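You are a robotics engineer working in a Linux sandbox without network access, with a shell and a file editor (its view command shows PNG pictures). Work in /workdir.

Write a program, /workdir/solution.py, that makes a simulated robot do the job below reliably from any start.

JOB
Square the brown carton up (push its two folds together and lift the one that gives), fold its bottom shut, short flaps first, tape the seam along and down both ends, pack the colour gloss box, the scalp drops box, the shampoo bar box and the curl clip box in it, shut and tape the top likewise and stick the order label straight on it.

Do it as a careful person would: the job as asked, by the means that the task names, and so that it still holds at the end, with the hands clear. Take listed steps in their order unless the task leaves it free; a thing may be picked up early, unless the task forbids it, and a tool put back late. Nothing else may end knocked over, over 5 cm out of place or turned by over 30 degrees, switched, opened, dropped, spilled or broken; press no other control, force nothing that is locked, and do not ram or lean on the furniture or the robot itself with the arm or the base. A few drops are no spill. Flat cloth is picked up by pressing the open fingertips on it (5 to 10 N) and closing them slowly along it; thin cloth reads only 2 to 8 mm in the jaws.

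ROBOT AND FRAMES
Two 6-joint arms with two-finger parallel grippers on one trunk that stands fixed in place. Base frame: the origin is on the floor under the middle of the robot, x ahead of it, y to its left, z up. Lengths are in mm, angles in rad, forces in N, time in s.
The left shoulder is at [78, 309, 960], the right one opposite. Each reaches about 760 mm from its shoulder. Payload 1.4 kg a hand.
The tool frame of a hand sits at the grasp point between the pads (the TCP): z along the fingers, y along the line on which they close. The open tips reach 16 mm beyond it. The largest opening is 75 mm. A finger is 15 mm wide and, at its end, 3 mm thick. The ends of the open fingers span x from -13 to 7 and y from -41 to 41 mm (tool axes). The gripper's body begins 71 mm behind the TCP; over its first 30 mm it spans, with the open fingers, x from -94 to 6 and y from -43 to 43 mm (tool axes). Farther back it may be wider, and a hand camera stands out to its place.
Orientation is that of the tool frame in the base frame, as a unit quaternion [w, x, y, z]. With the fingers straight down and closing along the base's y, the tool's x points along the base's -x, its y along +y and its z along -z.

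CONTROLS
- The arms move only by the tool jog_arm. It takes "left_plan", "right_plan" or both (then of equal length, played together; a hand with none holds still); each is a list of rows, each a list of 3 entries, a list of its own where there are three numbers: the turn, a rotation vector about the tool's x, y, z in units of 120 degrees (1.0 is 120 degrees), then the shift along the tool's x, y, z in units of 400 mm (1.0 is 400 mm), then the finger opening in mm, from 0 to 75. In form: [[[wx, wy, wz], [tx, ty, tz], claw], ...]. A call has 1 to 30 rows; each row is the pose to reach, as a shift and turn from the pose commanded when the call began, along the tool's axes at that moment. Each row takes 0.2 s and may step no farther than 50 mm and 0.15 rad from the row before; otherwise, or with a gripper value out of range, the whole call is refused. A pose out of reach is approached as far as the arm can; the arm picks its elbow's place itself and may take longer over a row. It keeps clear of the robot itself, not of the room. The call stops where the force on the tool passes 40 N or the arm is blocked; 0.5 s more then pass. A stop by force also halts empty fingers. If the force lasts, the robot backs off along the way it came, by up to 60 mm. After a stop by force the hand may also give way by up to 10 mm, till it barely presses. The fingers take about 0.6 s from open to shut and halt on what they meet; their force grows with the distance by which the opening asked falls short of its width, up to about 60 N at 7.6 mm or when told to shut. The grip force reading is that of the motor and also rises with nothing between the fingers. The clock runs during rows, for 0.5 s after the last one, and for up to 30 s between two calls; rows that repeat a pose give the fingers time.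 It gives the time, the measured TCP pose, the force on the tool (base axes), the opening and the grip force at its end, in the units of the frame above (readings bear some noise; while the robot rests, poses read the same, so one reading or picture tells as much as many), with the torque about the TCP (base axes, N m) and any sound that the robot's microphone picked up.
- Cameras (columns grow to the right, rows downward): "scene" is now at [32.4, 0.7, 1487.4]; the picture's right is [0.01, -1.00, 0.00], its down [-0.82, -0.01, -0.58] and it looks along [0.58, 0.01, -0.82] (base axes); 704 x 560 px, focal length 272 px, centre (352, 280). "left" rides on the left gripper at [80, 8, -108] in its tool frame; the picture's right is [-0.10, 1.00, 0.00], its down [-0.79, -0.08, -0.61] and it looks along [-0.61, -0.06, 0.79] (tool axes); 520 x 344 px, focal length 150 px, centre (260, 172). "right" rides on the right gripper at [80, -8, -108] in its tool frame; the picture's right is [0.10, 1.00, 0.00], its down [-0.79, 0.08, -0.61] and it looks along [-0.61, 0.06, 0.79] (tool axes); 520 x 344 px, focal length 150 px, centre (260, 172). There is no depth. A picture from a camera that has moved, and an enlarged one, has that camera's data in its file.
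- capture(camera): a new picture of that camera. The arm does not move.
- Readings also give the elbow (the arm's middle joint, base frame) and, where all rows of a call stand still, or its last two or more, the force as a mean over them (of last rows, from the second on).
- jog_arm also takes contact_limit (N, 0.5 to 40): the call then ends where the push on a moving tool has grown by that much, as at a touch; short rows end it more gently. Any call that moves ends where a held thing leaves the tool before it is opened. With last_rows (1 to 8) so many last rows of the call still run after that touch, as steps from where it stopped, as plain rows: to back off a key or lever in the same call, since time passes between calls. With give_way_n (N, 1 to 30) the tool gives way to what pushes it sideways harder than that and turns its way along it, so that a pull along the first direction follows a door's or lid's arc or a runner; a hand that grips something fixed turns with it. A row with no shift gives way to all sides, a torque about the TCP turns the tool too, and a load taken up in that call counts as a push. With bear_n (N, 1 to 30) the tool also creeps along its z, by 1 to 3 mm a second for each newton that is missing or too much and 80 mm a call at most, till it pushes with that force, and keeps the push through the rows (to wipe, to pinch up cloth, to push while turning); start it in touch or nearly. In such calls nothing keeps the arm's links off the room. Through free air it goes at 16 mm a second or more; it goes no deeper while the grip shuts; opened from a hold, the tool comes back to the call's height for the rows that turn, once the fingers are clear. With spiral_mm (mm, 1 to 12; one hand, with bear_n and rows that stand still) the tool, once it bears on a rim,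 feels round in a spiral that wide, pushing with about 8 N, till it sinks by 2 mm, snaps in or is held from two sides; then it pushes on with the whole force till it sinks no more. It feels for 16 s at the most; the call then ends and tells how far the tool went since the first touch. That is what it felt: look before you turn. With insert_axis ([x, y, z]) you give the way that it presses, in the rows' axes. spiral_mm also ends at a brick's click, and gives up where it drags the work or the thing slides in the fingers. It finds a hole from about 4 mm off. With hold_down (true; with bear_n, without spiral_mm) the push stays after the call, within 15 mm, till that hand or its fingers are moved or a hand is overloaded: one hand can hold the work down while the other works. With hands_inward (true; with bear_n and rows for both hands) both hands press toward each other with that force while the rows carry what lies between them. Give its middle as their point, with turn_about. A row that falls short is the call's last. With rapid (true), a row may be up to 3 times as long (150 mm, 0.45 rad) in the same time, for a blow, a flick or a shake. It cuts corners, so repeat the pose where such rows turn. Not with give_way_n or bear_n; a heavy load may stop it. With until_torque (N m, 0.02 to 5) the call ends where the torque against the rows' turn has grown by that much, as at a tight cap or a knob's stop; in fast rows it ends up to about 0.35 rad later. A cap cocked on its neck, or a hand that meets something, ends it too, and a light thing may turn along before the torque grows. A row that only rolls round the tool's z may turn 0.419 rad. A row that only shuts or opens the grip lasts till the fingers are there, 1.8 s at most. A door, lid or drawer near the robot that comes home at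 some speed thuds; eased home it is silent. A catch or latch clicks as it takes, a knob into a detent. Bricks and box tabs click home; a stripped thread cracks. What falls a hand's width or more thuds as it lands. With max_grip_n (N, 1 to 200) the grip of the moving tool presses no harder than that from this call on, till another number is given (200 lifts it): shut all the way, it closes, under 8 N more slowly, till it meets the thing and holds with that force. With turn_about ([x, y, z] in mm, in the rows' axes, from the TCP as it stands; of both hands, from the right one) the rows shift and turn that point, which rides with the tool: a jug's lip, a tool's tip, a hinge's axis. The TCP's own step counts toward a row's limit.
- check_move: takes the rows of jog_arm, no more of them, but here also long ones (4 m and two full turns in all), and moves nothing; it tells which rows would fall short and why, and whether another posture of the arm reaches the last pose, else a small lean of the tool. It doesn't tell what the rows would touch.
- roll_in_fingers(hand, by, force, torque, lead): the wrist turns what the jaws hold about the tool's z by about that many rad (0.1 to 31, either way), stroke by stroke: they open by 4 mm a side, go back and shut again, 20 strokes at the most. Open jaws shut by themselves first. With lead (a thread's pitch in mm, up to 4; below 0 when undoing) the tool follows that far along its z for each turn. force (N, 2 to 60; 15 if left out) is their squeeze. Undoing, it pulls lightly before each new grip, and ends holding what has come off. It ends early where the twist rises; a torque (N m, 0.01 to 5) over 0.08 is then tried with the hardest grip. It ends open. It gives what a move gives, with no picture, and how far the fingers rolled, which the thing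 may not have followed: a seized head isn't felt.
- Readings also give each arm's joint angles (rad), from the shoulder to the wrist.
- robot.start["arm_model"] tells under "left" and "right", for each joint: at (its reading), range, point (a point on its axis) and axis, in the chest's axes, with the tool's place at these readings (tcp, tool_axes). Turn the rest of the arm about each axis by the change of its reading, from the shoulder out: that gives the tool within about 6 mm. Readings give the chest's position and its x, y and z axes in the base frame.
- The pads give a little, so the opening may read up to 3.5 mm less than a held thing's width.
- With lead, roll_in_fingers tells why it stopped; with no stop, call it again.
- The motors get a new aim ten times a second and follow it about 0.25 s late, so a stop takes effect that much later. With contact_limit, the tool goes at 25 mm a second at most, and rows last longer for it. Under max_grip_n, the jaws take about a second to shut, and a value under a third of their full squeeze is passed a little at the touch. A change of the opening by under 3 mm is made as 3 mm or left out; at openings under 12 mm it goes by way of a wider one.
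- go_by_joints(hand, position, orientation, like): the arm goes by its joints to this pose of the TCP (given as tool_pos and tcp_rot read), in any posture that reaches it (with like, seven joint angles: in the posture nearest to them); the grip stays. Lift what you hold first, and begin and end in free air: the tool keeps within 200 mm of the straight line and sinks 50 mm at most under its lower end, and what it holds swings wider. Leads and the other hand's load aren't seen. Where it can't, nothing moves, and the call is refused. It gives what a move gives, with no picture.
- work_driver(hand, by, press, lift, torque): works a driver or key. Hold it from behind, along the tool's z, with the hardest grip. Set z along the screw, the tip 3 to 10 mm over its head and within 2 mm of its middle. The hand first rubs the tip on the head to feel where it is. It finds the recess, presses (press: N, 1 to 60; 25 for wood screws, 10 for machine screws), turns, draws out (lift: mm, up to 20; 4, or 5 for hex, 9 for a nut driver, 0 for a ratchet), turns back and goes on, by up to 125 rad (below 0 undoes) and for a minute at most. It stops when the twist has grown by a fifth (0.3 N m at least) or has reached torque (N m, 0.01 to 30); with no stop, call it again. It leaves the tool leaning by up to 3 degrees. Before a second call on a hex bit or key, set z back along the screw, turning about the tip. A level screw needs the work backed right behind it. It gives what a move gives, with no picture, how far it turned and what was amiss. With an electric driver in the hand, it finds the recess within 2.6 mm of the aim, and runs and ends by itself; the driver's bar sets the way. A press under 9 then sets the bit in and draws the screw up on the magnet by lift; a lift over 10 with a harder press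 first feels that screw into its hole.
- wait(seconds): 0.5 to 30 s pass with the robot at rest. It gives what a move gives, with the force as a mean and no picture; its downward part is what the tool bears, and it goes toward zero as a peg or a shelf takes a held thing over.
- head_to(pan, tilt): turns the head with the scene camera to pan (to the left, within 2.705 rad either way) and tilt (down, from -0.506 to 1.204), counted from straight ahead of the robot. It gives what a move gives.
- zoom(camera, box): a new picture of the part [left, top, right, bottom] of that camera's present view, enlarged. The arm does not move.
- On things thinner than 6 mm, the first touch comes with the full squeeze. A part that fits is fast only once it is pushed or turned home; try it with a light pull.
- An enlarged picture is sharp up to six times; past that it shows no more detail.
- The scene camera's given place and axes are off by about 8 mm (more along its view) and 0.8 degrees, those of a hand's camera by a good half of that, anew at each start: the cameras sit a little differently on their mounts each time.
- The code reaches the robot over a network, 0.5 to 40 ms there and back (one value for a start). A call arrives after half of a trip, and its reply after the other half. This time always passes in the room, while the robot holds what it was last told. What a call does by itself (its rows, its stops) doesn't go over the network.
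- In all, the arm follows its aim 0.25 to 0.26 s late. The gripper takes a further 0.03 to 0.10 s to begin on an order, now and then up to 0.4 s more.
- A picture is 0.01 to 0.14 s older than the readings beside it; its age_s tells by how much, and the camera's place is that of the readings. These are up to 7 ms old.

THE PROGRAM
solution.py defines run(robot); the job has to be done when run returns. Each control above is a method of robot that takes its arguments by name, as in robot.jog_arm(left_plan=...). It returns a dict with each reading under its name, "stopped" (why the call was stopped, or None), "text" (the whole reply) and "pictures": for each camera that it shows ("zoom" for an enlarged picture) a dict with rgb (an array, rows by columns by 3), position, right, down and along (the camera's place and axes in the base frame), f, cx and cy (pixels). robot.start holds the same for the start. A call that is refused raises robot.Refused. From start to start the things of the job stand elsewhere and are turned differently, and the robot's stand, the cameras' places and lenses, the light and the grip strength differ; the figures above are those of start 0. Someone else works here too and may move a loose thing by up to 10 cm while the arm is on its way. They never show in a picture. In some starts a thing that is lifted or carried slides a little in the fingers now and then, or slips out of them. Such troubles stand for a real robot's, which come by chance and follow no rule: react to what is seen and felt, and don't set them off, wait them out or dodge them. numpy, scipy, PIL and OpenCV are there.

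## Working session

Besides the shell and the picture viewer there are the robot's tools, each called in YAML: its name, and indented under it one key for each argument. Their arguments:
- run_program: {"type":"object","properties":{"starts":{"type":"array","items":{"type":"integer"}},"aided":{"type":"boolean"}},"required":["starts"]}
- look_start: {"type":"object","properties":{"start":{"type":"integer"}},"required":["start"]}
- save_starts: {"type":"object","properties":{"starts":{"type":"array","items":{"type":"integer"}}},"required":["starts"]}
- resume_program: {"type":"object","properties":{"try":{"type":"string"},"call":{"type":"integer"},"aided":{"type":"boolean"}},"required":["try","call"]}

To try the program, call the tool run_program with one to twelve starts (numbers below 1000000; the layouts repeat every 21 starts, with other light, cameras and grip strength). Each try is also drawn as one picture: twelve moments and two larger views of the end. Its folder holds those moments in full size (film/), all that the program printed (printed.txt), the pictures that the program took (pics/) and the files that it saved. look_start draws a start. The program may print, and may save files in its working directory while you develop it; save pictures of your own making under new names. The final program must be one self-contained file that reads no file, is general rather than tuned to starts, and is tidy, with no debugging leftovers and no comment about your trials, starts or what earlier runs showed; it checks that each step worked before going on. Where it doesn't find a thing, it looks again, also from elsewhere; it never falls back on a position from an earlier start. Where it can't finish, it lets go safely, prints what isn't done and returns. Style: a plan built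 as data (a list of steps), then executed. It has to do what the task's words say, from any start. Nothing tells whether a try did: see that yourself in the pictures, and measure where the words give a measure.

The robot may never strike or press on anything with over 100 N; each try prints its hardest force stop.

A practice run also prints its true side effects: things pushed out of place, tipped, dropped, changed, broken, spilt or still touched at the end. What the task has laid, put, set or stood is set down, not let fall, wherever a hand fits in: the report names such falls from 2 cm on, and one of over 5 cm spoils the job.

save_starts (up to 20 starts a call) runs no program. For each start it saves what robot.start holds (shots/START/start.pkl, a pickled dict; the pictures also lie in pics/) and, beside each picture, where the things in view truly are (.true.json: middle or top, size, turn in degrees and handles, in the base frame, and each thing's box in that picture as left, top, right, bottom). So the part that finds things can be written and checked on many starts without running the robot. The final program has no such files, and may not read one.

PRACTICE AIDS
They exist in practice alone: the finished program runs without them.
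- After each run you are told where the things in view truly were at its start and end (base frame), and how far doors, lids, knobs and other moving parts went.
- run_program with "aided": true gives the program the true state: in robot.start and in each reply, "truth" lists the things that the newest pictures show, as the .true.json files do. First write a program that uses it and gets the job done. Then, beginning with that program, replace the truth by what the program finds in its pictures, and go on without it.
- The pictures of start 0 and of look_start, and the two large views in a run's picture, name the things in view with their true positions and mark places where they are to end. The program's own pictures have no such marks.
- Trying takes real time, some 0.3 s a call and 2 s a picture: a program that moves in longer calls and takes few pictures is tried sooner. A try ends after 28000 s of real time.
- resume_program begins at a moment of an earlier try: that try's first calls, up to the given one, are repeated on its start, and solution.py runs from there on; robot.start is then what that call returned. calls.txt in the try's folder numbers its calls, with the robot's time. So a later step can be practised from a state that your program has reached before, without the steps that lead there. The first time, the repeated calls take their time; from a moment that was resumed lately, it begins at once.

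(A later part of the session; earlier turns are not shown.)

```bash
cd /workdir && cat src/45_fit.py src/60_job.py src/62_survey.py
```

```text
# ---------------------------------------------------------------- finding things in pictures

def ramp(value, low, high):
    return np.clip((value - low) / (high - low), 0, 1).astype(np.float32)


def hued(hue, spread, vivid):
    """Tells for each pixel, from 0 to 1, how well it has this hue and at least this saturation."""
    def tint(picture):
        h, s, v = picture.hsv
        return ramp(np.abs(wrap(h - hue)), spread + 4, spread - 4) * ramp(s, 0.6 * vivid, vivid) * ramp(v, 0.1, 0.2)
    return tint


def cardboard(picture):
    """Board is yellower and lighter than the other browns in view."""
    h, s, v = picture.hsv
    brown = hued(31, 19, 0.25)(picture) * ramp(s, 0.75, 0.65)
    shade = h + 12 * np.log(v + 0.02)
    middle = np.percentile(shade[brown > 0.5], (20, 97)).mean() if (brown > 0.5).any() else 0
    return brown * ramp(shade, middle - 5, middle + 5)


def white(picture):
    h, s, v = picture.hsv
    return ramp(s, 0.25, 0.15) * ramp(v, 0.45, 0.6)


def spots(picture, tint, parts, area, yaws):
    """Places on the table (x, y, yaw), the best first, where these parts, given about the origin,
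    would cover what has this tint and leave bare what is round them."""
    height = np.mean([part.centre[2] for part in parts])
    eye = picture.p - vec(*np.mean(area, 1), 0)
    radius = max(np.linalg.norm(part.corners() - height * EZ, axis=1).max() for part in parts) * 1.4
    cell = max(3.0, radius / 60)
    half = int(radius / cell) + 6
    grid = np.stack(np.meshgrid(*(np.arange(low - half * cell, high + half * cell, cell) for low, high in area), [height], indexing="ij"), -1)[:, :, 0]
    pixels = picture.pixels(grid)
    plan = sample(tint(picture) * ~picture.hidden, pixels) * ((pixels >= 0) & (pixels < picture.size)).all(-1)
    rays = 3 * np.stack(np.meshgrid(*[cell * np.arange(-half, half + 1)] * 2, [height], indexing="ij"), -1).reshape(-1, 3) - 2 * eye
    matches = []
    for yaw in yaws:
        inside = np.any([part.hides(eye @ rot(EZ, yaw), rays @ rot(EZ, yaw)) for part in parts], 0).reshape(2 * half + 1, -1)
        ring = ndimage.binary_dilation(inside, iterations=5) & ~inside
        matches.append(cv2.filter2D(plan, -1, inside / inside.sum() - ring / ring.sum())[half:-half, half:-half])
    match, turn, grid = np.max(matches, 0), np.argmax(matches, 0), grid[half:-half, half:-half, :2]
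    enough, places = max(0.6 * match.max(), 0.12), []
    while match.max() >= enough and len(places) < 6:
        best = np.unravel_index(match.argmax(), match.shape)
        places.append(vec(*grid[best], yaws[turn[best]]))
        match[np.linalg.norm(grid - grid[best], axis=-1) < 80] = 0
    return places


class Tracing:
    """The edges of some solids that a picture should show, and how much like an edge it looks across each, within so many mm."""

    def __init__(self, picture, solids, others, tint, reach):
        self.picture = picture
        scale = picture.f / max(picture.depth(np.mean([solid.centre for solid in solids], 0)), 80)
        self.mark(solids, others, max(4.0, 6 / scale))
        self.span = int(reach * scale) + 3
        self.profiles = self.across(solids, tint, max(0.6, scale * reach / 12)) if len(self.owner) else np.zeros((0, 2 * self.span + 1))

    def mark(self, solids, others, spacing):
        picture, marks = self.picture, []
        for k, solid in enumerate(solids):
            for a, b in solid.edges(picture.p):
                count = int(norm(b - a) / spacing + 0.7)
                marks += [(k, *(a + (i + 0.5) / count * (b - a)), *(solid.axes @ (b - a) / count)) for i in range(count)]
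        marks = np.array(marks).reshape(-1, 7)
        self.owner, self.local = marks[:, 0].astype(int), marks[:, 1:4]
        points = self.points(solids)
        at = picture.pixels(points)
        run = picture.pixels(points + marks[:, 4:] / 2) - picture.pixels(points - marks[:, 4:] / 2)
        length = np.linalg.norm(run, axis=1)
        self.open = (length > 1.5) & (picture.depth(points) > 40) & ~np.any([s.hides(picture.p, points) for s in solids + others], 0)
        column, row = np.clip(at, 0, picture.size - 1).astype(int).T
        shown = self.open & ((at > 3) & (at < picture.size - 4)).all(1) & ~picture.hidden[row, column]
        self.owner, self.local, self.at, self.run = self.owner[shown], self.local[shown], at[shown], run[shown]
        self.normal = (run[shown] / length[shown, None]) @ [(0, 1), (-1, 0)]

    def points(self, solids):
        centres, axes = (np.array([getattr(solid, k) for solid in solids])[self.owner] for k in ("centre", "axes"))
        return centres + np.einsum("nij,nj->ni", axes, self.local)

    def across(self, solids, tint, blur):
        picture = self.picture
        lines = self.at[:, None] + np.arange(-self.span - 1, self.span + 2)[:, None] * self.normal[:, None]

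        def read(image):
            return np.mean([sample(image, lines + f * self.run[:, None]) for f in (-0.6, -0.3, 0, 0.3, 0.6)], 0)

        tones = read(picture.tones)
        contrast = np.linalg.norm(tones[:, 2:] - tones[:, :-2], axis=2)
        profiles = contrast**2 / (contrast**2 + 0.08**2)
        profiles = profiles * (0.6 + 0.4 * contrast / ndimage.maximum_filter1d(contrast + 1e-6, 7, axis=1))
        if tint is not None:
            beside = [picture.beyond(self.at + side * 2 * self.normal) for side in (1, -1)]
            inward = np.subtract(*(np.any([solid.hides(picture.p, rays) for solid in solids], 0).astype(float) for rays in beside))
            step = ndimage.gaussian_filter1d(read(tint(picture))[:, 1:-1], 1.5 * blur + 0.5, axis=1, order=1) * 2.5 * (1.5 * blur + 0.5)
            profiles = profiles + inward[:, None] * step
        return ndimage.gaussian_filter1d(profiles, blur, axis=1)

    def offsets(self, solids):
        """How far, in pixels, the edges of these solids lie from the marked ones."""
        return ((self.picture.pixels(self.points(solids)) - self.at) * self.normal).sum(1)

    def scores(self, offsets):
        place = np.clip(offsets + self.span, 0, 2 * self.span - 1e-6)
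        low, rows = place.astype(int), np.arange(len(self.owner))
        return self.profiles[rows, low] * (1 - place + low) + self.profiles[rows, low + 1] * (place - low)


def fit(shape, guess, doubt, pictures, others=(), tint=None, reaches=(30, 10, 4)):
    """The values, within some of their doubt of the guess, for which the edges of shape's solids lie on edges in the pictures.

    It also gives how well they then do, about 0.2 where there is nothing and over 0.5 where the thing is.
    """
    rng, x, doubt = np.random.default_rng(0), np.zeros(len(guess)), vec(*doubt)
    for reach in reaches:
        tracings = [Tracing(picture, shape(guess + x * doubt), list(others), tint, reach) for picture in pictures]
        nudged = [shape(guess + (x + 0.01 * step) * doubt) for step in np.eye(len(x))]
        slopes = [np.array([tracing.offsets(solids) / 0.01 for solids in nudged]) for tracing in tracings]
        spread = np.minimum(1.5, 0.6 / (np.hstack([np.abs(slope) / tracing.span for slope, tracing in zip(slopes, tracings)]).max(1, initial=1e-6)))
        best = np.zeros(len(x))
        for size in np.geomspace(1, 0.04, 22):
            trials = best + size * spread * rng.normal(size=(160, len(x))) * (rng.random((160, len(x))) < rng.random((160, 1))**2 + 1 / len(x))
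            trials[0] = best
            score = sum(tracing.scores(trials @ slope).sum(1) for slope, tracing in zip(slopes, tracings))
            best = trials[np.argmax(score - 0.5 * ((x + trials)**2).sum(1))]
        x = x + best
    scores = np.concatenate([tracing.scores(best @ slope) for slope, tracing in zip(slopes, tracings)])
    return guess + x * doubt, float(scores.sum() / (len(scores) + 10))


def borne(parts, bearer):
    """Solids given in the bearer's axes, as they are in space."""
    return [replace(part, centre=bearer.at(*part.centre), axes=bearer.axes @ part.axes) for part in parts]


def block(centre, size, kind=Solid, axes=np.eye(3)):
    return kind(vec(*centre), axes, vec(*size))


@dataclass
class Kind:
    """What a thing looks like, and how well its edges must fit for it to count as seen.

    Its parts are given in its own axes: those that show, those that have its tint, and those that take room.
    """
    size: tuple
    tint: callable = None
    sure: float = 0.8
    foot: float = TABLE
    yaws: range = range(-90, 90, 5)
    shown: list = None
    tinted: list = None
    bulk: list = None

    def __post_init__(self):
        self.shown = self.shown or [block(ZERO, self.size)]
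        self.tinted, self.bulk = self.tinted or self.shown, self.bulk or self.shown

    def at(self, x, y, yaw, rise=0.0):
        return standing(x, y, self.foot + rise, yaw, self.size)

    def parts(self, place):
        return borne(self.shown, self.at(*place))

    def guesses(self, area, picture):
        return spots(picture, self.tint, borne(self.tinted, self.at(0, 0, 0)), area, self.yaws)

    def confirm(self, place, pictures, others):
        """Its place (x, y, yaw) near this one, as the pictures show it; None if it is not there."""
        place, score = fit(self.parts, place, (6, 6, 3), pictures, others, self.tint, (12, 4))
        log('   confirm', place, round(score, 2))
        return place if score > self.sure else None

    def seek(self, area, pictures, others):
        """Its place in this area of the first picture; None if it is not there."""
        reach = np.clip(max(self.size) / 6, 20, 60)
        rough = [fit(self.parts, place, (reach / 2, reach / 2, 2 * self.yaws.step), pictures[:1] + pictures[1::3], others, self.tint, (reach, reach / 3, 6))
                 for place in self.guesses(area, pictures[0])]
        return self.confirm(max(rough, key=lambda found: found[1])[0], pictures, others) if rough else None


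def kind_of(carton):
    """The carton in its present shape."""
    yaw = round(azimuth(carton.along))
    return Kind((LENGTH, WIDTH, 0), cardboard, 0.5, 0.0, range(yaw - 45, yaw + 46, 5), carton.placed(0, 0, 0).solids())


GUN_RED = [block((-90, -17.5, -1), (128, 25, 22)), block(ROLL + 24 * EZ, (75, 75, 1), Drum)]
EASEL = block((-29, 0, 0), (2, 420, 297), axes=rot(EY, 27))
KINDS = {
    **{name: Kind(size, hued(*tint)) for (name, size), tint in zip(BOXES.items(), ((264, 18, 0.3), (145, 28, 0.25), (56, 11, 0.35), (322, 27, 0.17)))},
    GUN: Kind((307, 125, 58), hued(0, 12, 0.45), 0.68, yaws=range(-180, 180, 5), tinted=GUN_RED,
              shown=GUN_RED + [block(ROLL, (107, 107, 48), Drum), block(ROLLER, (24, 24, 54), Drum), block(ROLL + 26 * EZ, (28, 28, 5), Drum)],
              bulk=[block((-90, -17.5, -4), (128, 25, 40)), block(ROLL, (100, 100, 58)), block((110, -35, 0), (87, 55, 58))]),
    LABEL: Kind((114, 76, 0.8), white, 0.9, TABLE + 74.6),
    "label feeder": Kind((118, 120, 75)),
    "leaflet": Kind((193, 420, 265), white, 0.8, yaws=range(-30, 31, 3), shown=[EASEL], tinted=[block((-45, 0, -125), (110, 430, 2))],
                    bulk=[replace(EASEL, size=vec(8, 420, 297)), block((67, 0, 0), (60, 420, 265))]),
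    "table": Kind((700, 1200, 25), hued(27, 13, 0.38), 0.45, TABLE - 25, range(-2, 3))}
# ---------------------------------------------------------------- the job

PARKED = {hand: Way(vec(170, 560 * side, 1000), rot(EZ, 60 * side) @ DOWN) for hand, side in SIDE.items()}


class Job:
    """What is known of the table, and the means to look and to move."""

    def __init__(self, robot):
        self.body = Body(robot)
        self.eyes = Eyes(self.body)
        self.things = {}
        self.carton = Carton(ZERO, np.column_stack([EY, EZ, EX]), 2.0)
        self.held = None

    def solids(self, *without):
        solids = TRUNK + [part for name, thing in self.things.items() if name not in without for part in borne(KINDS[name].bulk, thing)]
        return solids + ([] if "carton" in without else self.carton.solids())

    def screens(self, name):
        """What may stand between a camera and this thing."""
        return self.solids(name, "table", *((GUN, "label feeder") if name == LABEL else ()))[len(TRUNK):]

    def top(self, margin=0):
        """The table's top: from where to where it reaches in x and in y."""
        corners = self.things["table"].corners()[:, :2]
        return np.column_stack([corners.min(0) + margin, corners.max(0) - margin])

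    def travel(self, exact=0, without=(), **goals):
        self.body.travel(self.solids(*without), exact, **goals)

    def park(self, *hands):
        self.travel(**{hand: PARKED[hand] for hand in hands or SIDE})

    def aims(self, hand, stations, options):
        """Of these tool axes, the ones that the arm takes most easily; stations gives the waypoints for each, among their solids."""
        eases = [(min(self.body.ease(hand, stations(R), 0.0), 1.0) - R[2, 2] / 20, R) for R in options]
        return sorted(eases, key=lambda pair: -pair[0])

    def aim(self, hand, stations, options):
        ease, R = self.aims(hand, stations, options)[0]
        log("aim", hand, round(ease, 2), R[:, 2].round(2).tolist(), R[:, 0].round(2).tolist())
        return R

    def aim_both(self, stations, options, together=slice(None)):
        """Tool axes for each hand, such that the hands also keep apart at the stations that they take together."""
        ranked = {h: [(ease, R, [self.body.arms[h].spheres_at(way)[6:] for way, _ in stations(h, R)[together]])
                      for ease, R in self.aims(h, lambda R: stations(h, R), options[h] if isinstance(options, dict) else options)[:60]] for h in SIDE}

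        def score(pair, high):
            ease = min(pair[0][0], pair[1][0])
            return ease if ease <= high else min(ease, *(apart(a, b) / 25 for a, b in zip(pair[0][2], pair[1][2])))

        pair, ease = best_of(product(*ranked.values()), score)
        log("aim both", round(ease, 2), [(round(e, 2), R[:, 2].round(2).tolist(), R[:, 0].round(2).tolist()) for e, R, _ in pair])
        return {h: choice[1] for h, choice in zip(SIDE, pair)}


@lru_cache(maxsize=None)
def downward(most):
    """Tool axes that lean by up to so much from straight down, to all sides and at every roll."""
    leans = [(0, 0)] + [(lean, side) for lean in range(12, most + 1, 12) for side in np.linspace(0, 360, 6 + lean // 4, endpoint=False)]
    return [rot(heading(side + 90), -lean) @ rot(EZ, roll) @ DOWN for lean, side in leans for roll in range(0, 360, 30)]


def astride(across, leans=range(-60, 61, 5)):
    """Tool axes that close along this level line, at any lean."""
    return [frame(rot(across, lean) @ -EZ, y=side * across) for lean in leans for side in (1, -1)]


def view(job, hand, target, toward, distance, span):
    """A picture of the target from a hand's camera, looking past its fingers and what they hold in about this direction."""
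    arm, other, solids = job.body.arms[hand], job.body.arms[OTHER[hand]], job.solids()
    (eye, axes), other = job.eyes.mounts[hand], other.spheres_at(other.goal)
    own = np.vstack([hand_spheres(hand, round(arm.goal.grip))[:-3], arm.load.spheres])
    ranges = np.linalg.norm(own[:, :3] - eye, axis=1)
    rays = [rot(EY, up) @ rot(axes[:, 1], aside) @ axes[:, 2] for up, aside in product((0, 15, 30), (-45, -30, 0, 30, 45))]
    rays = [ray for ray in rays if (np.arccos((own[:, :3] - eye) @ ray / ranges) - np.arcsin(np.minimum(own[:, 3] / ranges, 1))).min() > 0.12]
    straight = frame(toward, x=vec(0.3, 0.2, 0.9))
    options = []
    for lean, ray, roll in product((0, 20, 40), rays, range(0, 360, 30)):
        for side in range(0, 360, 45 if lean else 360):
            R = straight @ rot(heading(side), lean) @ rot(EZ, roll) @ frame(ray, y=EY).T
            options.append((lean, Way(target - R @ (eye + distance * ray), R, arm.goal.grip)))

    def score(option, high):
        lean, way = option
        cost = lean / 100 + norm(arm.solve(way) - arm.q) / 8
        ease = min(1.0, job.body.ease(hand, [(way, solids)], high + cost))
        return (ease if ease - cost <= high else min(ease, apart(arm.spheres_at(way), other) / 60)) - cost

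    job.travel(**{hand: best_of(options, score)[0][1]})
    return job.eyes.look(hand, target, span)


def clear_picture(job, solids, span):
    """A picture of these solids from the head, with an arm parked first if it hides much of them."""
    points = np.vstack([solid.outline()[:, :3] for solid in solids])
    whole = job.eyes.placed(job.eyes.whole["scene"])
    column, row = np.clip(whole.pixels(points), 0, whole.size - 1).astype(int).T
    hiding = [hand for hand, arm in job.body.arms.items() if whole.covered(arm.spheres(arm.q, arm.width))[row, column].mean() > 0.12]
    if hiding:
        job.park(*hiding)
    return job.eyes.look("scene", points.mean(0), span)


def search(job, name, kind, place):
    """Where a thing is that was last at this place: it is looked for there, then round about, then all over the table, then by each hand."""
    others, middle = job.screens(name), kind.at(*place).centre * vec(1, 1, 0) + TABLE * EZ
    near = np.column_stack([place[:2] - 130, place[:2] + 130])
    pictures = [clear_picture(job, kind.parts(place), 320 + max(kind.size))]
    found = kind.confirm(place, pictures, others)
    if found is None:
        found = kind.seek(near, pictures, others)
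    if found is None:
        job.park()
        found = kind.seek(job.top(), [job.eyes.look("scene")], others)
    for hand in SIDE:
        if found is None:
            found = kind.seek(near, [view(job, hand, middle, unit(level(middle - shoulder_of(hand))) - 1.5 * EZ, 330, 700)], others)
    if found is None:
        raise Failed(f"the {name} is not to be seen")
    return found


def find(job, name):
    job.things[name] = KINDS[name].at(*search(job, name, KINDS[name], place_of(job.things[name])))
    return job.things[name]


def still_there(job, name, hand):
    """Look at a thing from the hand that hovers over it, and note its exact place."""
    thing = job.things[name]
    found = KINDS[name].confirm(place_of(thing), [job.eyes.look(hand, thing.centre, 2.2 * max(thing.size))], job.screens(name))
    if found is not None:
        job.things[name] = KINDS[name].at(*found)
    return found is not None


def fit_carton(job, pictures, flaps=(), shear=0.0):
    """The carton as the pictures show it near its last place, and how well it fits; these flaps, and its squareness by shear, may have changed."""
    known, others = job.carton, job.screens("carton")

    def carton(v):
        return known.placed(*v[:3], angle=v[3], flaps={**known.flaps, **dict(zip(flaps, v[4:]))})

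    guess = np.r_[place_of(known), known.angle, [known.flaps[key] for key in flaps]]
    found, score = fit(lambda v: carton(v).solids(), guess, (10, 10, 4, shear, *[10] * len(flaps)), pictures, others, cardboard, (28, 12, 6, 3))
    return carton(found), score


def measure(job, flaps=(), shear=0.0):
    """Look at the carton from the head, and note how it stands."""
    carton, score = fit_carton(job, [clear_picture(job, job.carton.solids(), 520)], flaps, shear)
    if score < 0.5:
        job.carton = job.carton.placed(*search(job, "carton", kind_of(job.carton), place_of(job.carton)))
        carton, score = fit_carton(job, [clear_picture(job, job.carton.solids(), 520)], flaps, shear)
    job.carton = carton
    return carton


# ---------------------------------------------------------------- the first look round

# Joint angles that show the table from many sides and tell each joint's error from the others', well above what lies there.
POSTURES = {
    "left": [(-0.17, 1.2, 0.63, 1.24, 0.41, 0.94), (0.65, 0.6, 0.86, 1.3, 1.88, 1.24), (1.05, 0.82, 0.94, 1.23, 2.56, 1.65),
             (0.08, 0.31, 2.66, -1.27, 0.78, 1.67), (0.52, -0.03, 2.76, -1.2, 1.46, 1.48), (-0.1, 0.48, 2.34, -1.15, 0.32, -1.11),
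             (0.19, 0.12, 2.8, -1.2, 0.72, -1.73), (1.13, 0.95, 1.13, 1.23, 2.78, -0.91), (1.05, 0.77, 1.2, 1.23, 2.18, -0.58),
             (0.29, 0.54, 1.44, 1.2, 1.06, -1.67)],
    "right": [(-0.62, 0.75, 1.43, 1.29, 0.66, 0.88), (-0.55, 0.41, 2.07, 1.02, 0.35, 1.37), (0.73, 0.9, 0.85, 1.14, 2.18, 0.29),
              (0.76, 0.84, 0.61, 0.91, 2.85, 1.85), (-0.04, 0.09, 2.51, -1.25, 0.61, 1.37), (0.81, -0.22, 2.81, -1.15, 2.08, 0.88),
              (0.24, -0.02, 2.81, -1.29, 2.4, -0.73), (1.11, 0.28, 2.61, -0.99, 2.8, -1.69), (0.72, 0.55, 1.76, 1.19, 2.91, -1.71),
              (0.11, 0.36, 1.23, 1.32, 1.51, -1.21)]}
IN_FRONT = ((250, 850), (-500, 450))
UNSEEN = TRUNK + [standing(800, 0, 0, 0, (1150, 2000, 835)), standing(800, -250, 0, 0, (440, 700, 1030))]


def look_round(job):
    """Take pictures from the head and from both hands, and learn the robot's own errors from them."""
    body, eyes = job.body, job.eyes

    def shot(picture):
        arm = body.arms.get(picture.camera)
        return picture, arm and arm.reading, landmarks(picture)

    body.travel(UNSEEN, **PARKED)
    eyes.turn_head(-0.15, 0.95)
    shots = [shot(eyes.look("scene", vec(*spot), 620)) for spot in ((720, -230, 860), (560, 100, 770), (500, -420, 760))]
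    for hand, postures in POSTURES.items():
        for q in postures:
            body.travel(UNSEEN, **{hand: Way(*body.arms[hand].pose(q))})
            shots.append(shot(eyes.look(hand)))
        body.travel(UNSEEN, **{hand: PARKED[hand]})
    return calibrate(eyes, shots)


def set_level(job, pictures):
    """The pictures do not tell how high the robot stands, but the height at which the things on the table then show does."""
    rises = []
    for kind in (kind_of(job.carton), *(KINDS[name] for name in BOXES)):
        for place in kind.guesses(IN_FRONT, pictures[0])[:1]:
            place, score = fit(kind.parts, np.r_[place, 0], (8, 8, 5, 8), pictures, [], kind.tint, (30, 10, 4))
            rises += [place[3]] * (score > kind.sure)
    if len(rises) < 2:
        raise Failed("the things of the job are not to be seen")
    log('rises', np.array(rises))
    drop = np.median(rises) * EZ
    job.eyes.correct({**job.eyes.mounts, "scene": (job.eyes.mounts["scene"][0] - drop @ job.eyes.whole["scene"].R, job.eyes.mounts["scene"][1])},
                     {hand: (arm.zero, arm.shift - drop) for hand, arm in job.body.arms.items()})
    return [replace(picture, p=picture.p - drop) for picture in pictures]


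def survey(job):
    pictures = look_round(job)
    pictures = set_level(job, [job.eyes.look("scene")] + pictures)

    def seek(name, kind, area):
        place = kind.seek(area, pictures, [])
        if place is None:
            raise Failed(f"the {name} is not to be seen")
        return place

    def note(name, area):
        job.things[name] = KINDS[name].at(*seek(name, KINDS[name], area))

    note("table", ((500, 850), (-420, 50)))
    (near, far), (right, left) = job.top()
    note("leaflet", ((near + 300, far - 70), (right + 200, left - 200)))
    for name in (LABEL, GUN, *BOXES):
        note(name, job.top())
    job.carton = job.carton.placed(*seek("carton", kind_of(job.carton), job.top(40)))
    job.things["label feeder"] = KINDS["label feeder"].at(*job.things[LABEL].at(26, 0, 0)[:2], job.things[LABEL].yaw)
```

```bash
cd /workdir && cat src/70_carton.py src/72_flaps.py src/74_tape.py src/76_pack.py
```

```text
# ---------------------------------------------------------------- squaring and turning the carton

class Squaring:
    """The hands' places for squaring a flat carton: the left one pins the ledge by which the lower layer's flap
    stands out, and so holds the left fold, while the right one pushes the right fold toward it and lifts it."""

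    def __init__(self, flat):
        self.along = along = unit(level(flat.along))
        self.away = away = np.cross(along, EZ)
        left_fold, self.hinge = (level(crease) + TABLE * EZ for crease in flat.creases()[:2])
        self.ledge = left_fold - 115 * along - (HEIGHT / 2 + FLAP) * away
        self.pin = frame(0.75 * away - 0.4 * along - EZ, y=away)
        self.slant = frame(0.3 * away + 0.7 * along - 0.7 * EZ, x=-away)

    def pinning(self, depth, height, force=ZERO):
        return tip_at(self.ledge + depth * self.away + height * EZ, self.pin, force=force)

    def pushing(self, angle, radius, tilt=None, push=0.0, height=0.0):
        R = self.slant if tilt is None else frame(sin(tilt) * self.along - cos(tilt) * EZ, x=-self.away)
        point = self.hinge + radius * (sin(angle) * EZ - cos(angle) * self.along) + height * EZ
        return tip_at(point, R, force=push * (self.along + EZ / 3))


def clear_the_way(job):
    """Slide the flat carton to where it can be squared and bent past square without touching anything."""
    flat, around = job.carton, job.solids("carton")
    loose = job.solids("carton", "table")

    def score(shift, high):
        there = flat.put(flat.centre[:2] + shift[:2], rot(EZ, shift[2] - azimuth(flat.along)) @ flat.axes)
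        plan, cost = Squaring(there), norm(shift[:2]) / 400 + abs(shift[2] - azimuth(flat.along)) / 200
        ease = min(1.0, (plan.ledge[0] - job.edge) / 15)
        checks = (lambda: job.body.ease("right", [(plan.pushing(0, 166, 25), around), (plan.pushing(21, 141, 45), around), (plan.pushing(137, 110), around)]),
                  lambda: job.body.ease("left", [(plan.pinning(-8, 4), around)]),
                  lambda: min(clearance(there.sheared(angle).solids(), loose) for angle in (2, 135)) / 8)
        for check in checks:
            if ease - cost > high:
                ease = min(ease, check())
        return ease - cost

    shifts = sorted(product(range(-60, 101, 10), range(-90, 91, 10), range(75, 111, 5)), key=lambda s: norm(s[:2]))
    shift, ease = best_of(shifts, score)
    log('spot', shift, round(ease, 2))
    goal = flat.put(flat.centre[:2] + shift[:2], rot(EZ, shift[2] - azimuth(flat.along)) @ flat.axes)
    if norm(shift[:2]) > 0 or abs(shift[2] - azimuth(flat.along)) > 3:
        slide(job, goal, {"left": (115, 5, -15), "right": (-115, 5, -15)})


def slide(job, goal, spots):
    """Drag the carton over the table with a fingertip on each of two spots, given in its own axes."""
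    body, start = job.body, job.carton
    twist = wrap(azimuth(goal.along) - azimuth(start.along))
    course = {h: [start.centre + f * (goal.centre - start.centre) + rot(EZ, f * twist) @ start.axes @ spot for f in np.linspace(0, 1, 5)]
              for h, spot in spots.items()}
    among = job.solids(), job.solids("carton")
    R = job.aim_both(lambda h, axes: [(tip_at(course[h][k], axes), among[k]) for k in (0, -1)], downward(36))
    job.travel(**{h: tip_at(points[0] + 35 * EZ, R[h]) for h, points in course.items()})
    body.move(**{h: tip_at(points[0] + 8 * EZ, R[h]) for h, points in course.items()}, exact=1)
    body.move(**{h: tip_at(points[0], R[h], force=-6 * EZ) for h, points in course.items()}, hold=1, tag='press')
    body.move(**{h: [tip_at(b, R[h], force=2.5 * unit(b - a + 1e-6) - 6 * EZ) for a, b in zip(points, points[1:])] for h, points in course.items()},
              step=6, hold=1, tag='slid')
    body.move(**{h: [tip_at(points[-1], R[h]), tip_at(points[-1] + 40 * EZ, R[h])] for h, points in course.items()})
    job.carton = goal
    log('goal', goal.centre); see(job, 'slid')


def square_up(job):
    body, flat = job.body, job.carton
    plan = Squaring(flat)
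    job.travel(left=plan.pinning(-12, 35), right=plan.pushing(0, 166, 25, height=35))
    body.move(plan.pinning(-8, 10), plan.pushing(0, 166, 25, height=10), exact=1)
    body.move(plan.pinning(-8, 0, -2 * EZ), plan.pushing(0, 166, 25, height=-6), hold=2, tag='table')
    table = body.left.tip[2] - TABLE
    for depth in (-8, 1, 5, 8):
        body.move(plan.pinning(depth, table + 6), exact=3)
    body.move(plan.pinning(8, table + 3, 2 * plan.away - 12 * EZ), hold=2, tag='press')
    peek(job, body.left.tip, 70, 'left')
    body.move(right=plan.pushing(0, 142, 25, 2, height=-6), step=4, hold=2, tag='touch')
    body.move(right=[plan.pushing(angle, 141, tilt, 3) for angle, tilt in ((6, 25), (13, 32), (21, 45))], step=3, turn=2, hold=1, tag='lift')
    see(job, 'lifted')
    body.move(right=[plan.pushing(angle, radius, push=push) for angle, radius, push in ((30, 135, 3), (42, 125, 3), (60, 120, 1), (80, 120, 1), (100, 120, 1))],
              step=8, turn=3)
    body.move(right=[plan.pushing(120, 112), plan.pushing(137, 110)], step=8, hold=2, tag='over')
    see(job, 'over')
    peek(job, body.left.tip, 70, 'left')
    body.wait(6)
    body.move(right=[plan.pushing(angle, 110) for angle in (120, 100, 80, 60)], step=12)
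    body.move([plan.pinning(8, 15), plan.pinning(-35, 30)], plan.pushing(60, 150), step=15)
    job.carton = flat.sheared(85)
    see(job, 'rest')


def on_flap(flap, hold, grip):
    """The jaws on a flap: so far along it, slanted so much in its plane, and with the camera to this side."""
    shift, slant, side = hold
    along, normal, out = flap.axes.T
    return Way(flap.at(shift, 0, 10), frame(sin(slant) * along - cos(slant) * out, y=side * normal), grip, ZERO, ZERO)


def stand_up(job, xy, yaw):
    """Take the lying carton by the upper of its near flaps and turn it up, to stand at this place."""
    body, start = job.body, job.carton
    end = TOP if start.axes[0, 2] < 0 else BOTTOM
    key = ("back" if start.axes[2, 1] > 0 else "front", end)
    axis = unit(np.cross(EZ, -end * start.axes[:, 2]))
    twist = wrap(yaw - azimuth(axis))

    def station(turned, share, lift):
        there = start.put(start.centre[:2] + share * (xy - start.centre[:2]), rot(EZ, share * twist) @ rot(axis, turned) @ start.axes)
        return replace(there, centre=there.centre + lift * EZ)

    course = [station(0, 0, 0), station(12, 0.1, 10), station(30, 0.4, 14), station(55, 0.8, 14), station(78, 1, 12), station(90, 1, -3)]
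    among = [(c.flap(*key), job.solids("carton") + [s for s in c.solids() if norm(s.centre - c.flap(*key).centre) > 1]) for c in course]

    def ease(choice, high):
        hand, *hold = choice
        stations = [(on_flap(flap, hold, 50 if k in (0, 5) else 4), solids) for k, (flap, solids) in enumerate(among)]
        cost = abs(hold[0]) / 500 + abs(hold[1]) / 500
        return min(body.ease(hand, stations, high + cost), 1) - cost

    (hand, *hold), comfort = best_of(product(SIDE, (0, -25, 25, -50, 50), range(-60, 61, 5), (1, -1)), ease)
    log('hold', hand, hold, round(comfort, 2))
    take = on_flap(course[0].flap(*key), hold, 50)
    job.travel(**{hand: take.moved(-70 * take.R[:, 2])})
    body.move(**{hand: take}, step=15, exact=1)
    body.move(**{hand: Way(grip=0.0)}, hold=9, max_grip_n=25, tag='clamped')
    body.move(**{hand: [on_flap(c.flap(*key), hold, 0.0) for c in course[1:-1]]}, step=14, turn=5, tag='led')
    body.move(**{hand: on_flap(course[-1].flap(*key), hold, 0.0)}, step=8, turn=4, exact=1, tag='set')
    body.move(**{hand: Way(grip=50.0)}, hold=2, max_grip_n=200)
    free = body.arms[hand].goal
    body.move(**{hand: free.moved(-55 * free.R[:, 2])}, step=20)
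    job.carton = station(90, 1, 0)
    see(job, 'free')


def pinch_spots(carton, axis, point):
    """Spots on the two walls across this axis of the carton, in line with this point, for the hand on either side:
    each one's place and the way into its wall, in the carton's axes."""
    side, out = np.sign(carton.axes[1, axis]), np.eye(3)[axis]
    place = (point - carton.centre) @ carton.axes * (1 - out)
    return {h: (place + side * SIDE[h] * ((LENGTH, WIDTH)[axis] / 2 + BOARD) * out, -side * SIDE[h] * out) for h in SIDE}


def lead(job, course, spots, force, weighs=None):
    """Lead the carton through these poses with a fingertip on each of two spots, each also weighing on it so much."""
    body, around = job.body, job.solids("carton")
    weighs = weighs or [0.0] * len(course)

    def touch(hand, R, k, push):
        place, way = spots[hand]
        tip = touching(course[k].centre + course[k].axes @ place, course[k].axes @ way, R, push)
        return replace(tip, force=tip.force - weighs[k] * EZ) if push > 0 else tip

    last = len(course) - 1
    marks = [(0, -25), (last, -25)] + [(k, 0) for k in {0, last // 3, 2 * last // 3, last}]
    among = [around + course[k].solids() for k, _ in marks]
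    options = {h: [R for R in downward(72) if min(R[:, 2] @ c.axes @ spots[h][1] for c in course) > 0.25] for h in SIDE}
    R = job.aim_both(lambda h, axes: [(touch(h, axes, *mark), solids) for mark, solids in zip(marks, among)], options)

    def both(stations, push):
        return {h: [touch(h, R[h], k, push) for k in stations] for h in SIDE}

    job.travel(**{h: touch(h, R[h], 0, -25) for h in SIDE})
    body.move(**both([0], -7), exact=2, tag='near')
    body.move(**both([0], force), step=4, hold=1, tag='pinch')
    for k in range(1, len(course), 3):
        body.move(**both(range(k, min(k + 3, last + 1)), force), step=10, hold=1)
        job.carton = course[min(k + 2, last)]
        log('   want', job.carton.centre, round(azimuth(job.carton.along), 1), np.degrees(np.arccos(job.carton.axes[2, 2])).round()); see(job, 'led', 500, keep=False)
    body.move(**both([last], 0), step=4)
    body.move(**both([last], -25), step=8)
    job.carton = course[-1]
    see(job, 'free', 500)


def shove(job, xy, twist, axis=0):
    """Slide the standing carton to this place and turn it by so much."""
    start = job.carton
    course = [start.put(start.centre[:2] + f * (xy - start.centre[:2]), rot(EZ, f * twist) @ start.axes)
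              for f in np.linspace(0, 1, 3 + int(abs(twist) / 12))]
    lead(job, course, pinch_spots(start, axis, start.centre + 22 * EZ), 4)


def spin(job, xy, yaw):
    """Turn the carton end for end, a stroke at a time, each by the pair of walls that face the hands."""
    goal = azimuth(-seam_way(job.carton)) + wrap(yaw - azimuth(seam_way(job.carton)), 180)
    side = np.sign(job.carton.along[1])
    for _ in range(5):
        left = (goal - azimuth(side * job.carton.along) + 90) % 360 - 90
        if abs(left) < 8:
            return
        lines = [(azimuth(job.carton.axes[:, axis]) - 32) % 180 + 32 for axis in (0, 1)]
        axis = int(np.argmin(lines))
        shove(job, xy, min(left, 137 - lines[axis]), axis)


def tip_over(job, reach):
    """Tip the carton away from the robot onto its next face, no part of it going farther out than reach."""
    start = job.carton
    axis = seam_way(start)
    away = np.cross(axis, EZ)

    def extent(carton):
        spread = np.vstack([solid.corners() for solid in carton.solids()])
        return (spread @ away).max(), spread[spread[:, 2] < TABLE + 1.5] @ away

    far = extent(start)[0]
    course = []
    for angle in (0, 6, 14, 24, 34, 45, 57, 70, 82, 90):
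        there = start.put(start.centre[:2], rot(axis, angle) @ start.axes)
        out, feet = extent(there)
        shift = min(far - (feet.max() if angle < 90 else feet.min()), far + reach - out)
        course.append(replace(there, centre=there.centre + shift * away))
    corner = max(start.wall("left").corners(), key=lambda point: point @ (away + EZ))
    lead(job, course, pinch_spots(start, 0, corner - 16 * (away + EZ)), 5, [0, 1.5, 1.5, 1.5, 1, 0.5, 0.5, 0.5, 0.5, 0.5])
def pressing(carton, name, end, angle, R, push):
    """The fingertips near the edge of a flap's outer face at this angle; a push under 0 is a gap of so many mm."""
    point = carton.on_flap(name, end, angle, 63, 3 + max(-push, 0))
    normal = unit(point - carton.on_flap(name, end, angle, 63, 100))
    return tip_at(point, R, force=max(push, 0) * np.clip(angle / 25, 0, 1) * normal)


def fold_pair(job, names, end, angle, force):
    """Fold two facing flaps at once, one with each hand, so that their pushes balance."""
    body, carton = job.body, job.carton
    names = dict(zip(SIDE, sorted(names, key=lambda name: -carton.wall(name).centre[1])))
    among = {a: job.solids("carton") + carton.folded(names.values(), end, a).solids() for a in (0, 45, 90, angle)}
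    R = job.aim_both(lambda h, axes: [(pressing(carton, names[h], end, a, axes, 0 if a else -22), solids) for a, solids in among.items()], downward(60))

    def both(angles, push):
        return {h: [pressing(carton, names[h], end, a, R[h], push) for a in angles] for h in names}

    job.travel(exact=1, **{h: pressing(carton, names[h], end, 0, R[h], -22) for h in names})
    body.move(**both([0], -9), exact=2, tag='near')
    for angles in ((0, 10, 20, 30), (45, 60), np.linspace(60, angle, 6)[1:]):
        body.move(**both(angles, force), step=6, hold=1, tag='fold')
        see(job, f'folding {angles}', 420, keep=False)
    body.wait(6)
    body.move(**both(np.linspace(angle, 0.45 * angle, 6), 0), step=10)
    body.move(**both([0.4 * angle], -10), step=10, tag='back')
    see(job, 'back', 420)


def on_seam(carton, along, above=0.0, aside=0.0):
    """A point on the shut end of the carton, so far from its middle toward the robot's left and away from it."""
    d = seam_way(carton)
    return carton.centre + along * d + aside * np.cross(d, EZ) + ((HEIGHT + BOARD) / 2 + above) * EZ


def seam_way(carton):
    return unit(level(carton.along)) * np.sign(carton.along[1])


def hold_shut(job, end, force):
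    body, carton = job.body, job.carton
    shut = carton.folded(WALLS, end, 90)
    among = job.solids("carton") + shut.solids()
    R = job.aim("left", lambda axes: [(tip_at(on_seam(carton, 65, above), axes, 44), among) for above in (0, 60)], astride(np.cross(seam_way(carton), EZ)))
    job.travel(exact=1, left=tip_at(on_seam(carton, 65, 62), R, 50))
    body.move(left=[tip_at(on_seam(carton, 65, 38), R, 50), tip_at(on_seam(carton, 65, 15), R, 44, -0.7 * force * EZ), tip_at(on_seam(carton, 65, 1), R, 40, -force * EZ)],
              step=6, hold=2, tag='shut')
    job.carton = shut
    see(job, 'held', 420)
# ---------------------------------------------------------------- taping

def on_handle(gun, twist, grip):
    u, w, n = (rot(EZ, twist) @ gun.axes).T
    return Way(gun.at(*HANDLE), frame(sin(20) * u - cos(20) * n, y=-w), grip, ZERO, ZERO)


def take_gun(job):
    body, arm = job.body, job.body.right
    twist = max(range(0, 16, 3), key=lambda t: min(arm.margin(on_handle(job.gun, t, OPEN)), 0.15) - t / 1000)
    take = on_handle(job.gun, twist, OPEN)
    log('twist', twist, arm.margin(take))
    job.travel(right=take.moved(70 * EZ))
    body.move(right=take, step=15, exact=2, tag='down')
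    body.move(right=Way(grip=0.0), hold=3, tag='shut')
    axes = rot(EZ, azimuth(-arm.R[:, 1]) - 90)
    grasped = job.gun.at(*HANDLE)
    grasped = grasped + axes[:, 1] * (axes[:, 1] @ (arm.p - grasped))
    job.gun = Solid(grasped - axes @ HANDLE, axes, GUN_SIZE)
    job.held = held = Solid(arm.R.T @ (job.gun.centre - arm.p), arm.R.T @ job.gun.axes, GUN_SIZE)
    job.grasp = held.centre
    arm.load = Load(GUN_WEIGHT, held.at(*GUN_MASS_CENTRE), np.array([(*held.at(*s[:3]), s[3]) for s in GUN_SPHERES]))
    body.move(right=arm.goal.moved(90 * EZ), step=12, hold=1, tag='lifted')
    peek(job, arm.p + 60 * arm.R[:, 0], 400, 'right')


def rolling(job, end, s, h, pitch, force=ZERO):
    """The gun with its roller so far along the seam and above it, and its handle so steeply ahead."""
    d = seam_way(job.carton)
    u, w = -cos(pitch) * d - sin(pitch) * EZ, cos(pitch) * EZ - sin(pitch) * d
    R = np.column_stack([u, w, np.cross(u, w)]) @ job.held.axes.T
    lever = R @ job.held.at(*ROLLER)
    return Way(on_seam(job.carton, s, h) - lever, R, 0.0, force, np.cross(lever, force) / 1000)


def put_gun(job):
    body, arm = job.body, job.body.right
    R = job.gun.axes @ job.held.axes.T
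    down = Way(job.gun.centre - R @ job.grasp, R, 0.0, ZERO, ZERO)
    job.travel(right=down.moved(60 * EZ))
    body.move(right=down.moved(10 * EZ), step=12, exact=1, tag='low')
    arm.load, job.held = Load(), None
    body.move(right=down, step=4, hold=2, tag='set')
    body.move(right=replace(down, grip=OPEN), hold=2)
    body.move(right=replace(down.moved(70 * EZ), grip=OPEN), step=15)
    see_gun(job)


def let_go(job):
    held = job.body.left.goal
    job.body.move(left=[held.moved(ZERO, ZERO), held.moved(45 * EZ, ZERO)], step=15)
    job.travel(left=Way(vec(320, 330, 1000), DOWN, OPEN))


def tape(job, end, upto):
    body, d = job.body, seam_way(job.carton)
    half = LENGTH / 2 + BOARD
    job.travel(right=rolling(job, end, -half - 45, -58, 88))
    see_held(job)
    body.move(right=rolling(job, end, -half - 22, -58, 88), step=10, exact=2, tag='near')
    body.move(right=rolling(job, end, -half - 12, -58, 88, 4 * d), step=4, hold=1, tag='press')
    body.move(right=rolling(job, end, -half - 12, -2, 88, 4 * d + 1.5 * EZ), step=6, tag='up')
    body.move(right=[rolling(job, end, -half - 12, 10, 88), rolling(job, end, -half - 8, 22, 88), rolling(job, end, -half + 4, 22, 88)], step=5, exact=1, tag='round')
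    body.move(right=rolling(job, end, -half + 4, 12, 88, -6 * EZ), step=5, hold=1, tag='down')
    body.move(right=rolling(job, end, -35, 12, 80, 1.5 * d - 6 * EZ), step=8, hold=1, tag='along')
    if body.right.miss()[0] > 20:
        raise Failed("the tape gun is caught")
    let_go(job)
    body.move(right=rolling(job, end, upto, 12, 65, 1.5 * d - 6 * EZ), step=8, hold=1, tag='along')
    body.move(right=[rolling(job, end, upto, 12, 65), rolling(job, end, upto, 50, 65)], step=8)
    see(job, 'taped', 420)
# ---------------------------------------------------------------- packing

# Two stacks toward the left end leave room to bend the right flap well past shut: along the seam, aside, and on what.
SLOTS = {"colour gloss box": (28, 27, None), "scalp drops box": (28, -27, None),
         "shampoo bar box": (36, 28, "colour gloss box"), "curl clip box": (10, -29, "scalp drops box")}


def slot(carton, name):
    along, aside, under = SLOTS[name]
    x, y, _ = on_seam(carton, along, 0, aside)
    return standing(x, y, TABLE + 2 * BOARD + 0.75 + (BOXES[under][2] if under else 0), azimuth(seam_way(carton)) - 90, BOXES[name])


def on_box(box, hold, spare):
    """The jaws across a box: so far along it, leaning so much along it, with the camera to this side, and so much wider than it."""
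    shift, lean, side = hold
    R = box.axes @ frame(rot(EX, lean) @ -EZ, y=side * EX)
    return tip_at(box.at(0, shift * box.size[1], box.size[2] / 2 - 17), R, min(box.size[0] + spare, OPEN))


def rise_from(job, box):
    """How far a box must rise to be clear of what is round it."""
    inside = norm(level(box.centre - job.carton.centre)) < WIDTH / 2
    return (job.carton.centre[2] + HEIGHT / 2 + FLAP + 14 - box.at(0, 0, -box.size[2] / 2)[2]) if inside else 55.0


def grip_ease(job, name, box, hand, hold, spare, enough=-np.inf):
    """How easily a hand takes or leaves the box at this place."""
    way, solids = on_box(box, hold, spare), job.solids(name)
    ease = job.body.ease(hand, [(way.moved(f * rise_from(job, box) * EZ), solids) for f in (0, 1, 0.3, 0.6)], enough)
    return ease if ease <= enough else min(ease, gaps(job.body.arms[hand].spheres_at(way)[:6], job.solids(name, "table")).min() / 4 + 0.6)


def best_carry(job, name, goals, hands=SIDE):
    """The hand, the hold and the goal with which the box is most easily carried to one of these goals."""
    holds = product(hands, product((0, -0.15, 0.15, -0.3, 0.3), (0, -10, 10, -20, 20, -32, 32, -45, 45), (1, -1)))
    picks = sorted(((grip_ease(job, name, job.things[name], *hold, 24, 0.0), hold) for hold in holds), key=lambda pair: -pair[0])

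    def score(option, high):
        (pick, (hand, hold)), (cost, goal) = option
        cost += abs(hold[0]) / 5
        ease = min(pick, 1.0)
        return ease - cost if ease - cost <= high else min(ease, grip_ease(job, name, goal, hand, hold, 10, high + cost)) - cost

    ((_, (hand, hold)), (_, goal)), ease = best_of(product(picks, goals), score)
    log('carry', name, hand, hold, goal.centre, round(goal.yaw), round(ease, 2))
    return ease, hand, hold, goal


def carry(job, name, hand, hold, goal):
    body, arm, box = job.body, job.body.arms[hand], job.things[name]
    take = on_box(box, hold, 24)
    job.travel(**{hand: take.moved(55 * EZ)})
    body.move(**{hand: take.moved(24 * EZ)}, step=15, exact=1)
    body.move(**{hand: take}, step=10, exact=1, tag='down')
    body.move(**{hand: Way(grip=0.0)}, hold=8, max_grip_n=14, tag='shut')
    if abs(arm.width - box.size[0]) > 5:
        raise Failed(f"the {name} is not in the fingers")
    wrap_up = [(*(take.R.T @ (box.at(0, f * box.size[1], 0) - take.p)), box.size[0] * 0.62) for f in (-0.35, 0, 0.35)]
    arm.load = Load(0.6, ZERO, np.array(wrap_up))
    del job.things[name]
    body.move(**{hand: arm.goal.moved(55 * EZ)}, step=15, tag='lift')
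    put = replace(on_box(goal, hold, 0), grip=0.0)
    rise = rise_from(job, goal)
    job.travel(exact=1, **{hand: put.moved(rise * EZ)})
    for f in (0.6, 0.3):
        body.move(**{hand: put.moved(f * rise * EZ)}, step=12, exact=1, tag='lower')
    peek(job, goal.centre, 400)
    body.move(**{hand: put.moved(5 * EZ)}, step=10, exact=2, tag='low')
    arm.load = Load()
    body.move(**{hand: put.moved(ZERO, -1.5 * EZ)}, step=3, hold=1, tag='set')
    free = on_box(goal, hold, 10)
    body.move(**{hand: free}, hold=2, max_grip_n=200)
    body.move(**{hand: free.moved(25 * EZ)}, step=8, exact=1, tag='free')
    body.move(**{hand: free.moved((rise - 10) * EZ)}, step=15, tag='out')
    job.things[name] = goal


def poses_in(box, leans=(0,)):
    """The box either way round, and tipped a little to either side, each with its cost."""
    return [(abs(lean) / 200, replace(box, axes=box.axes @ rot(EY, lean) @ rot(EZ, turn), centre=box.centre + abs(sin(lean)) * box.size[0] / 2 * EZ))
            for lean in leans for turn in (0, 180)]


def pack(job, name):
    goals = poses_in(slot(job.carton, name), (0, -5, 5, -10, 10))
    ease, *how = best_carry(job, name, goals)
    if ease < 0.15:
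        spots = [standing(x, y, TABLE, yaw, BOXES[name]) for x, y, yaw in product(range(320, 520, 30), range(0, 120, 30), range(0, 180, 30))]
        spots = [spot for spot in spots if clearance([spot], job.solids(name, "table")) > 25]

        def onward(spot, high):
            job.things[name] = spot
            return best_carry(job, name, goals, ["right"])[0]

        box = job.things[name]
        spot, _ = best_of(sorted(spots, key=lambda s: norm(s.centre[:2] - vec(400, 40)))[:10], onward)
        job.things[name] = box
        carry(job, name, *best_carry(job, name, poses_in(spot), ["left"])[1:])
        job.travel(left=Way(vec(320, 330, 1000), DOWN, OPEN))
        see_box(job, name)
        ease, *how = best_carry(job, name, goals)
    carry(job, name, *how)
    job.travel(right=Way(vec(300, -480, 1000), rot(EZ, -30) @ DOWN, OPEN))
    see(job, 'packed', 420)
    see_box(job, name)
```

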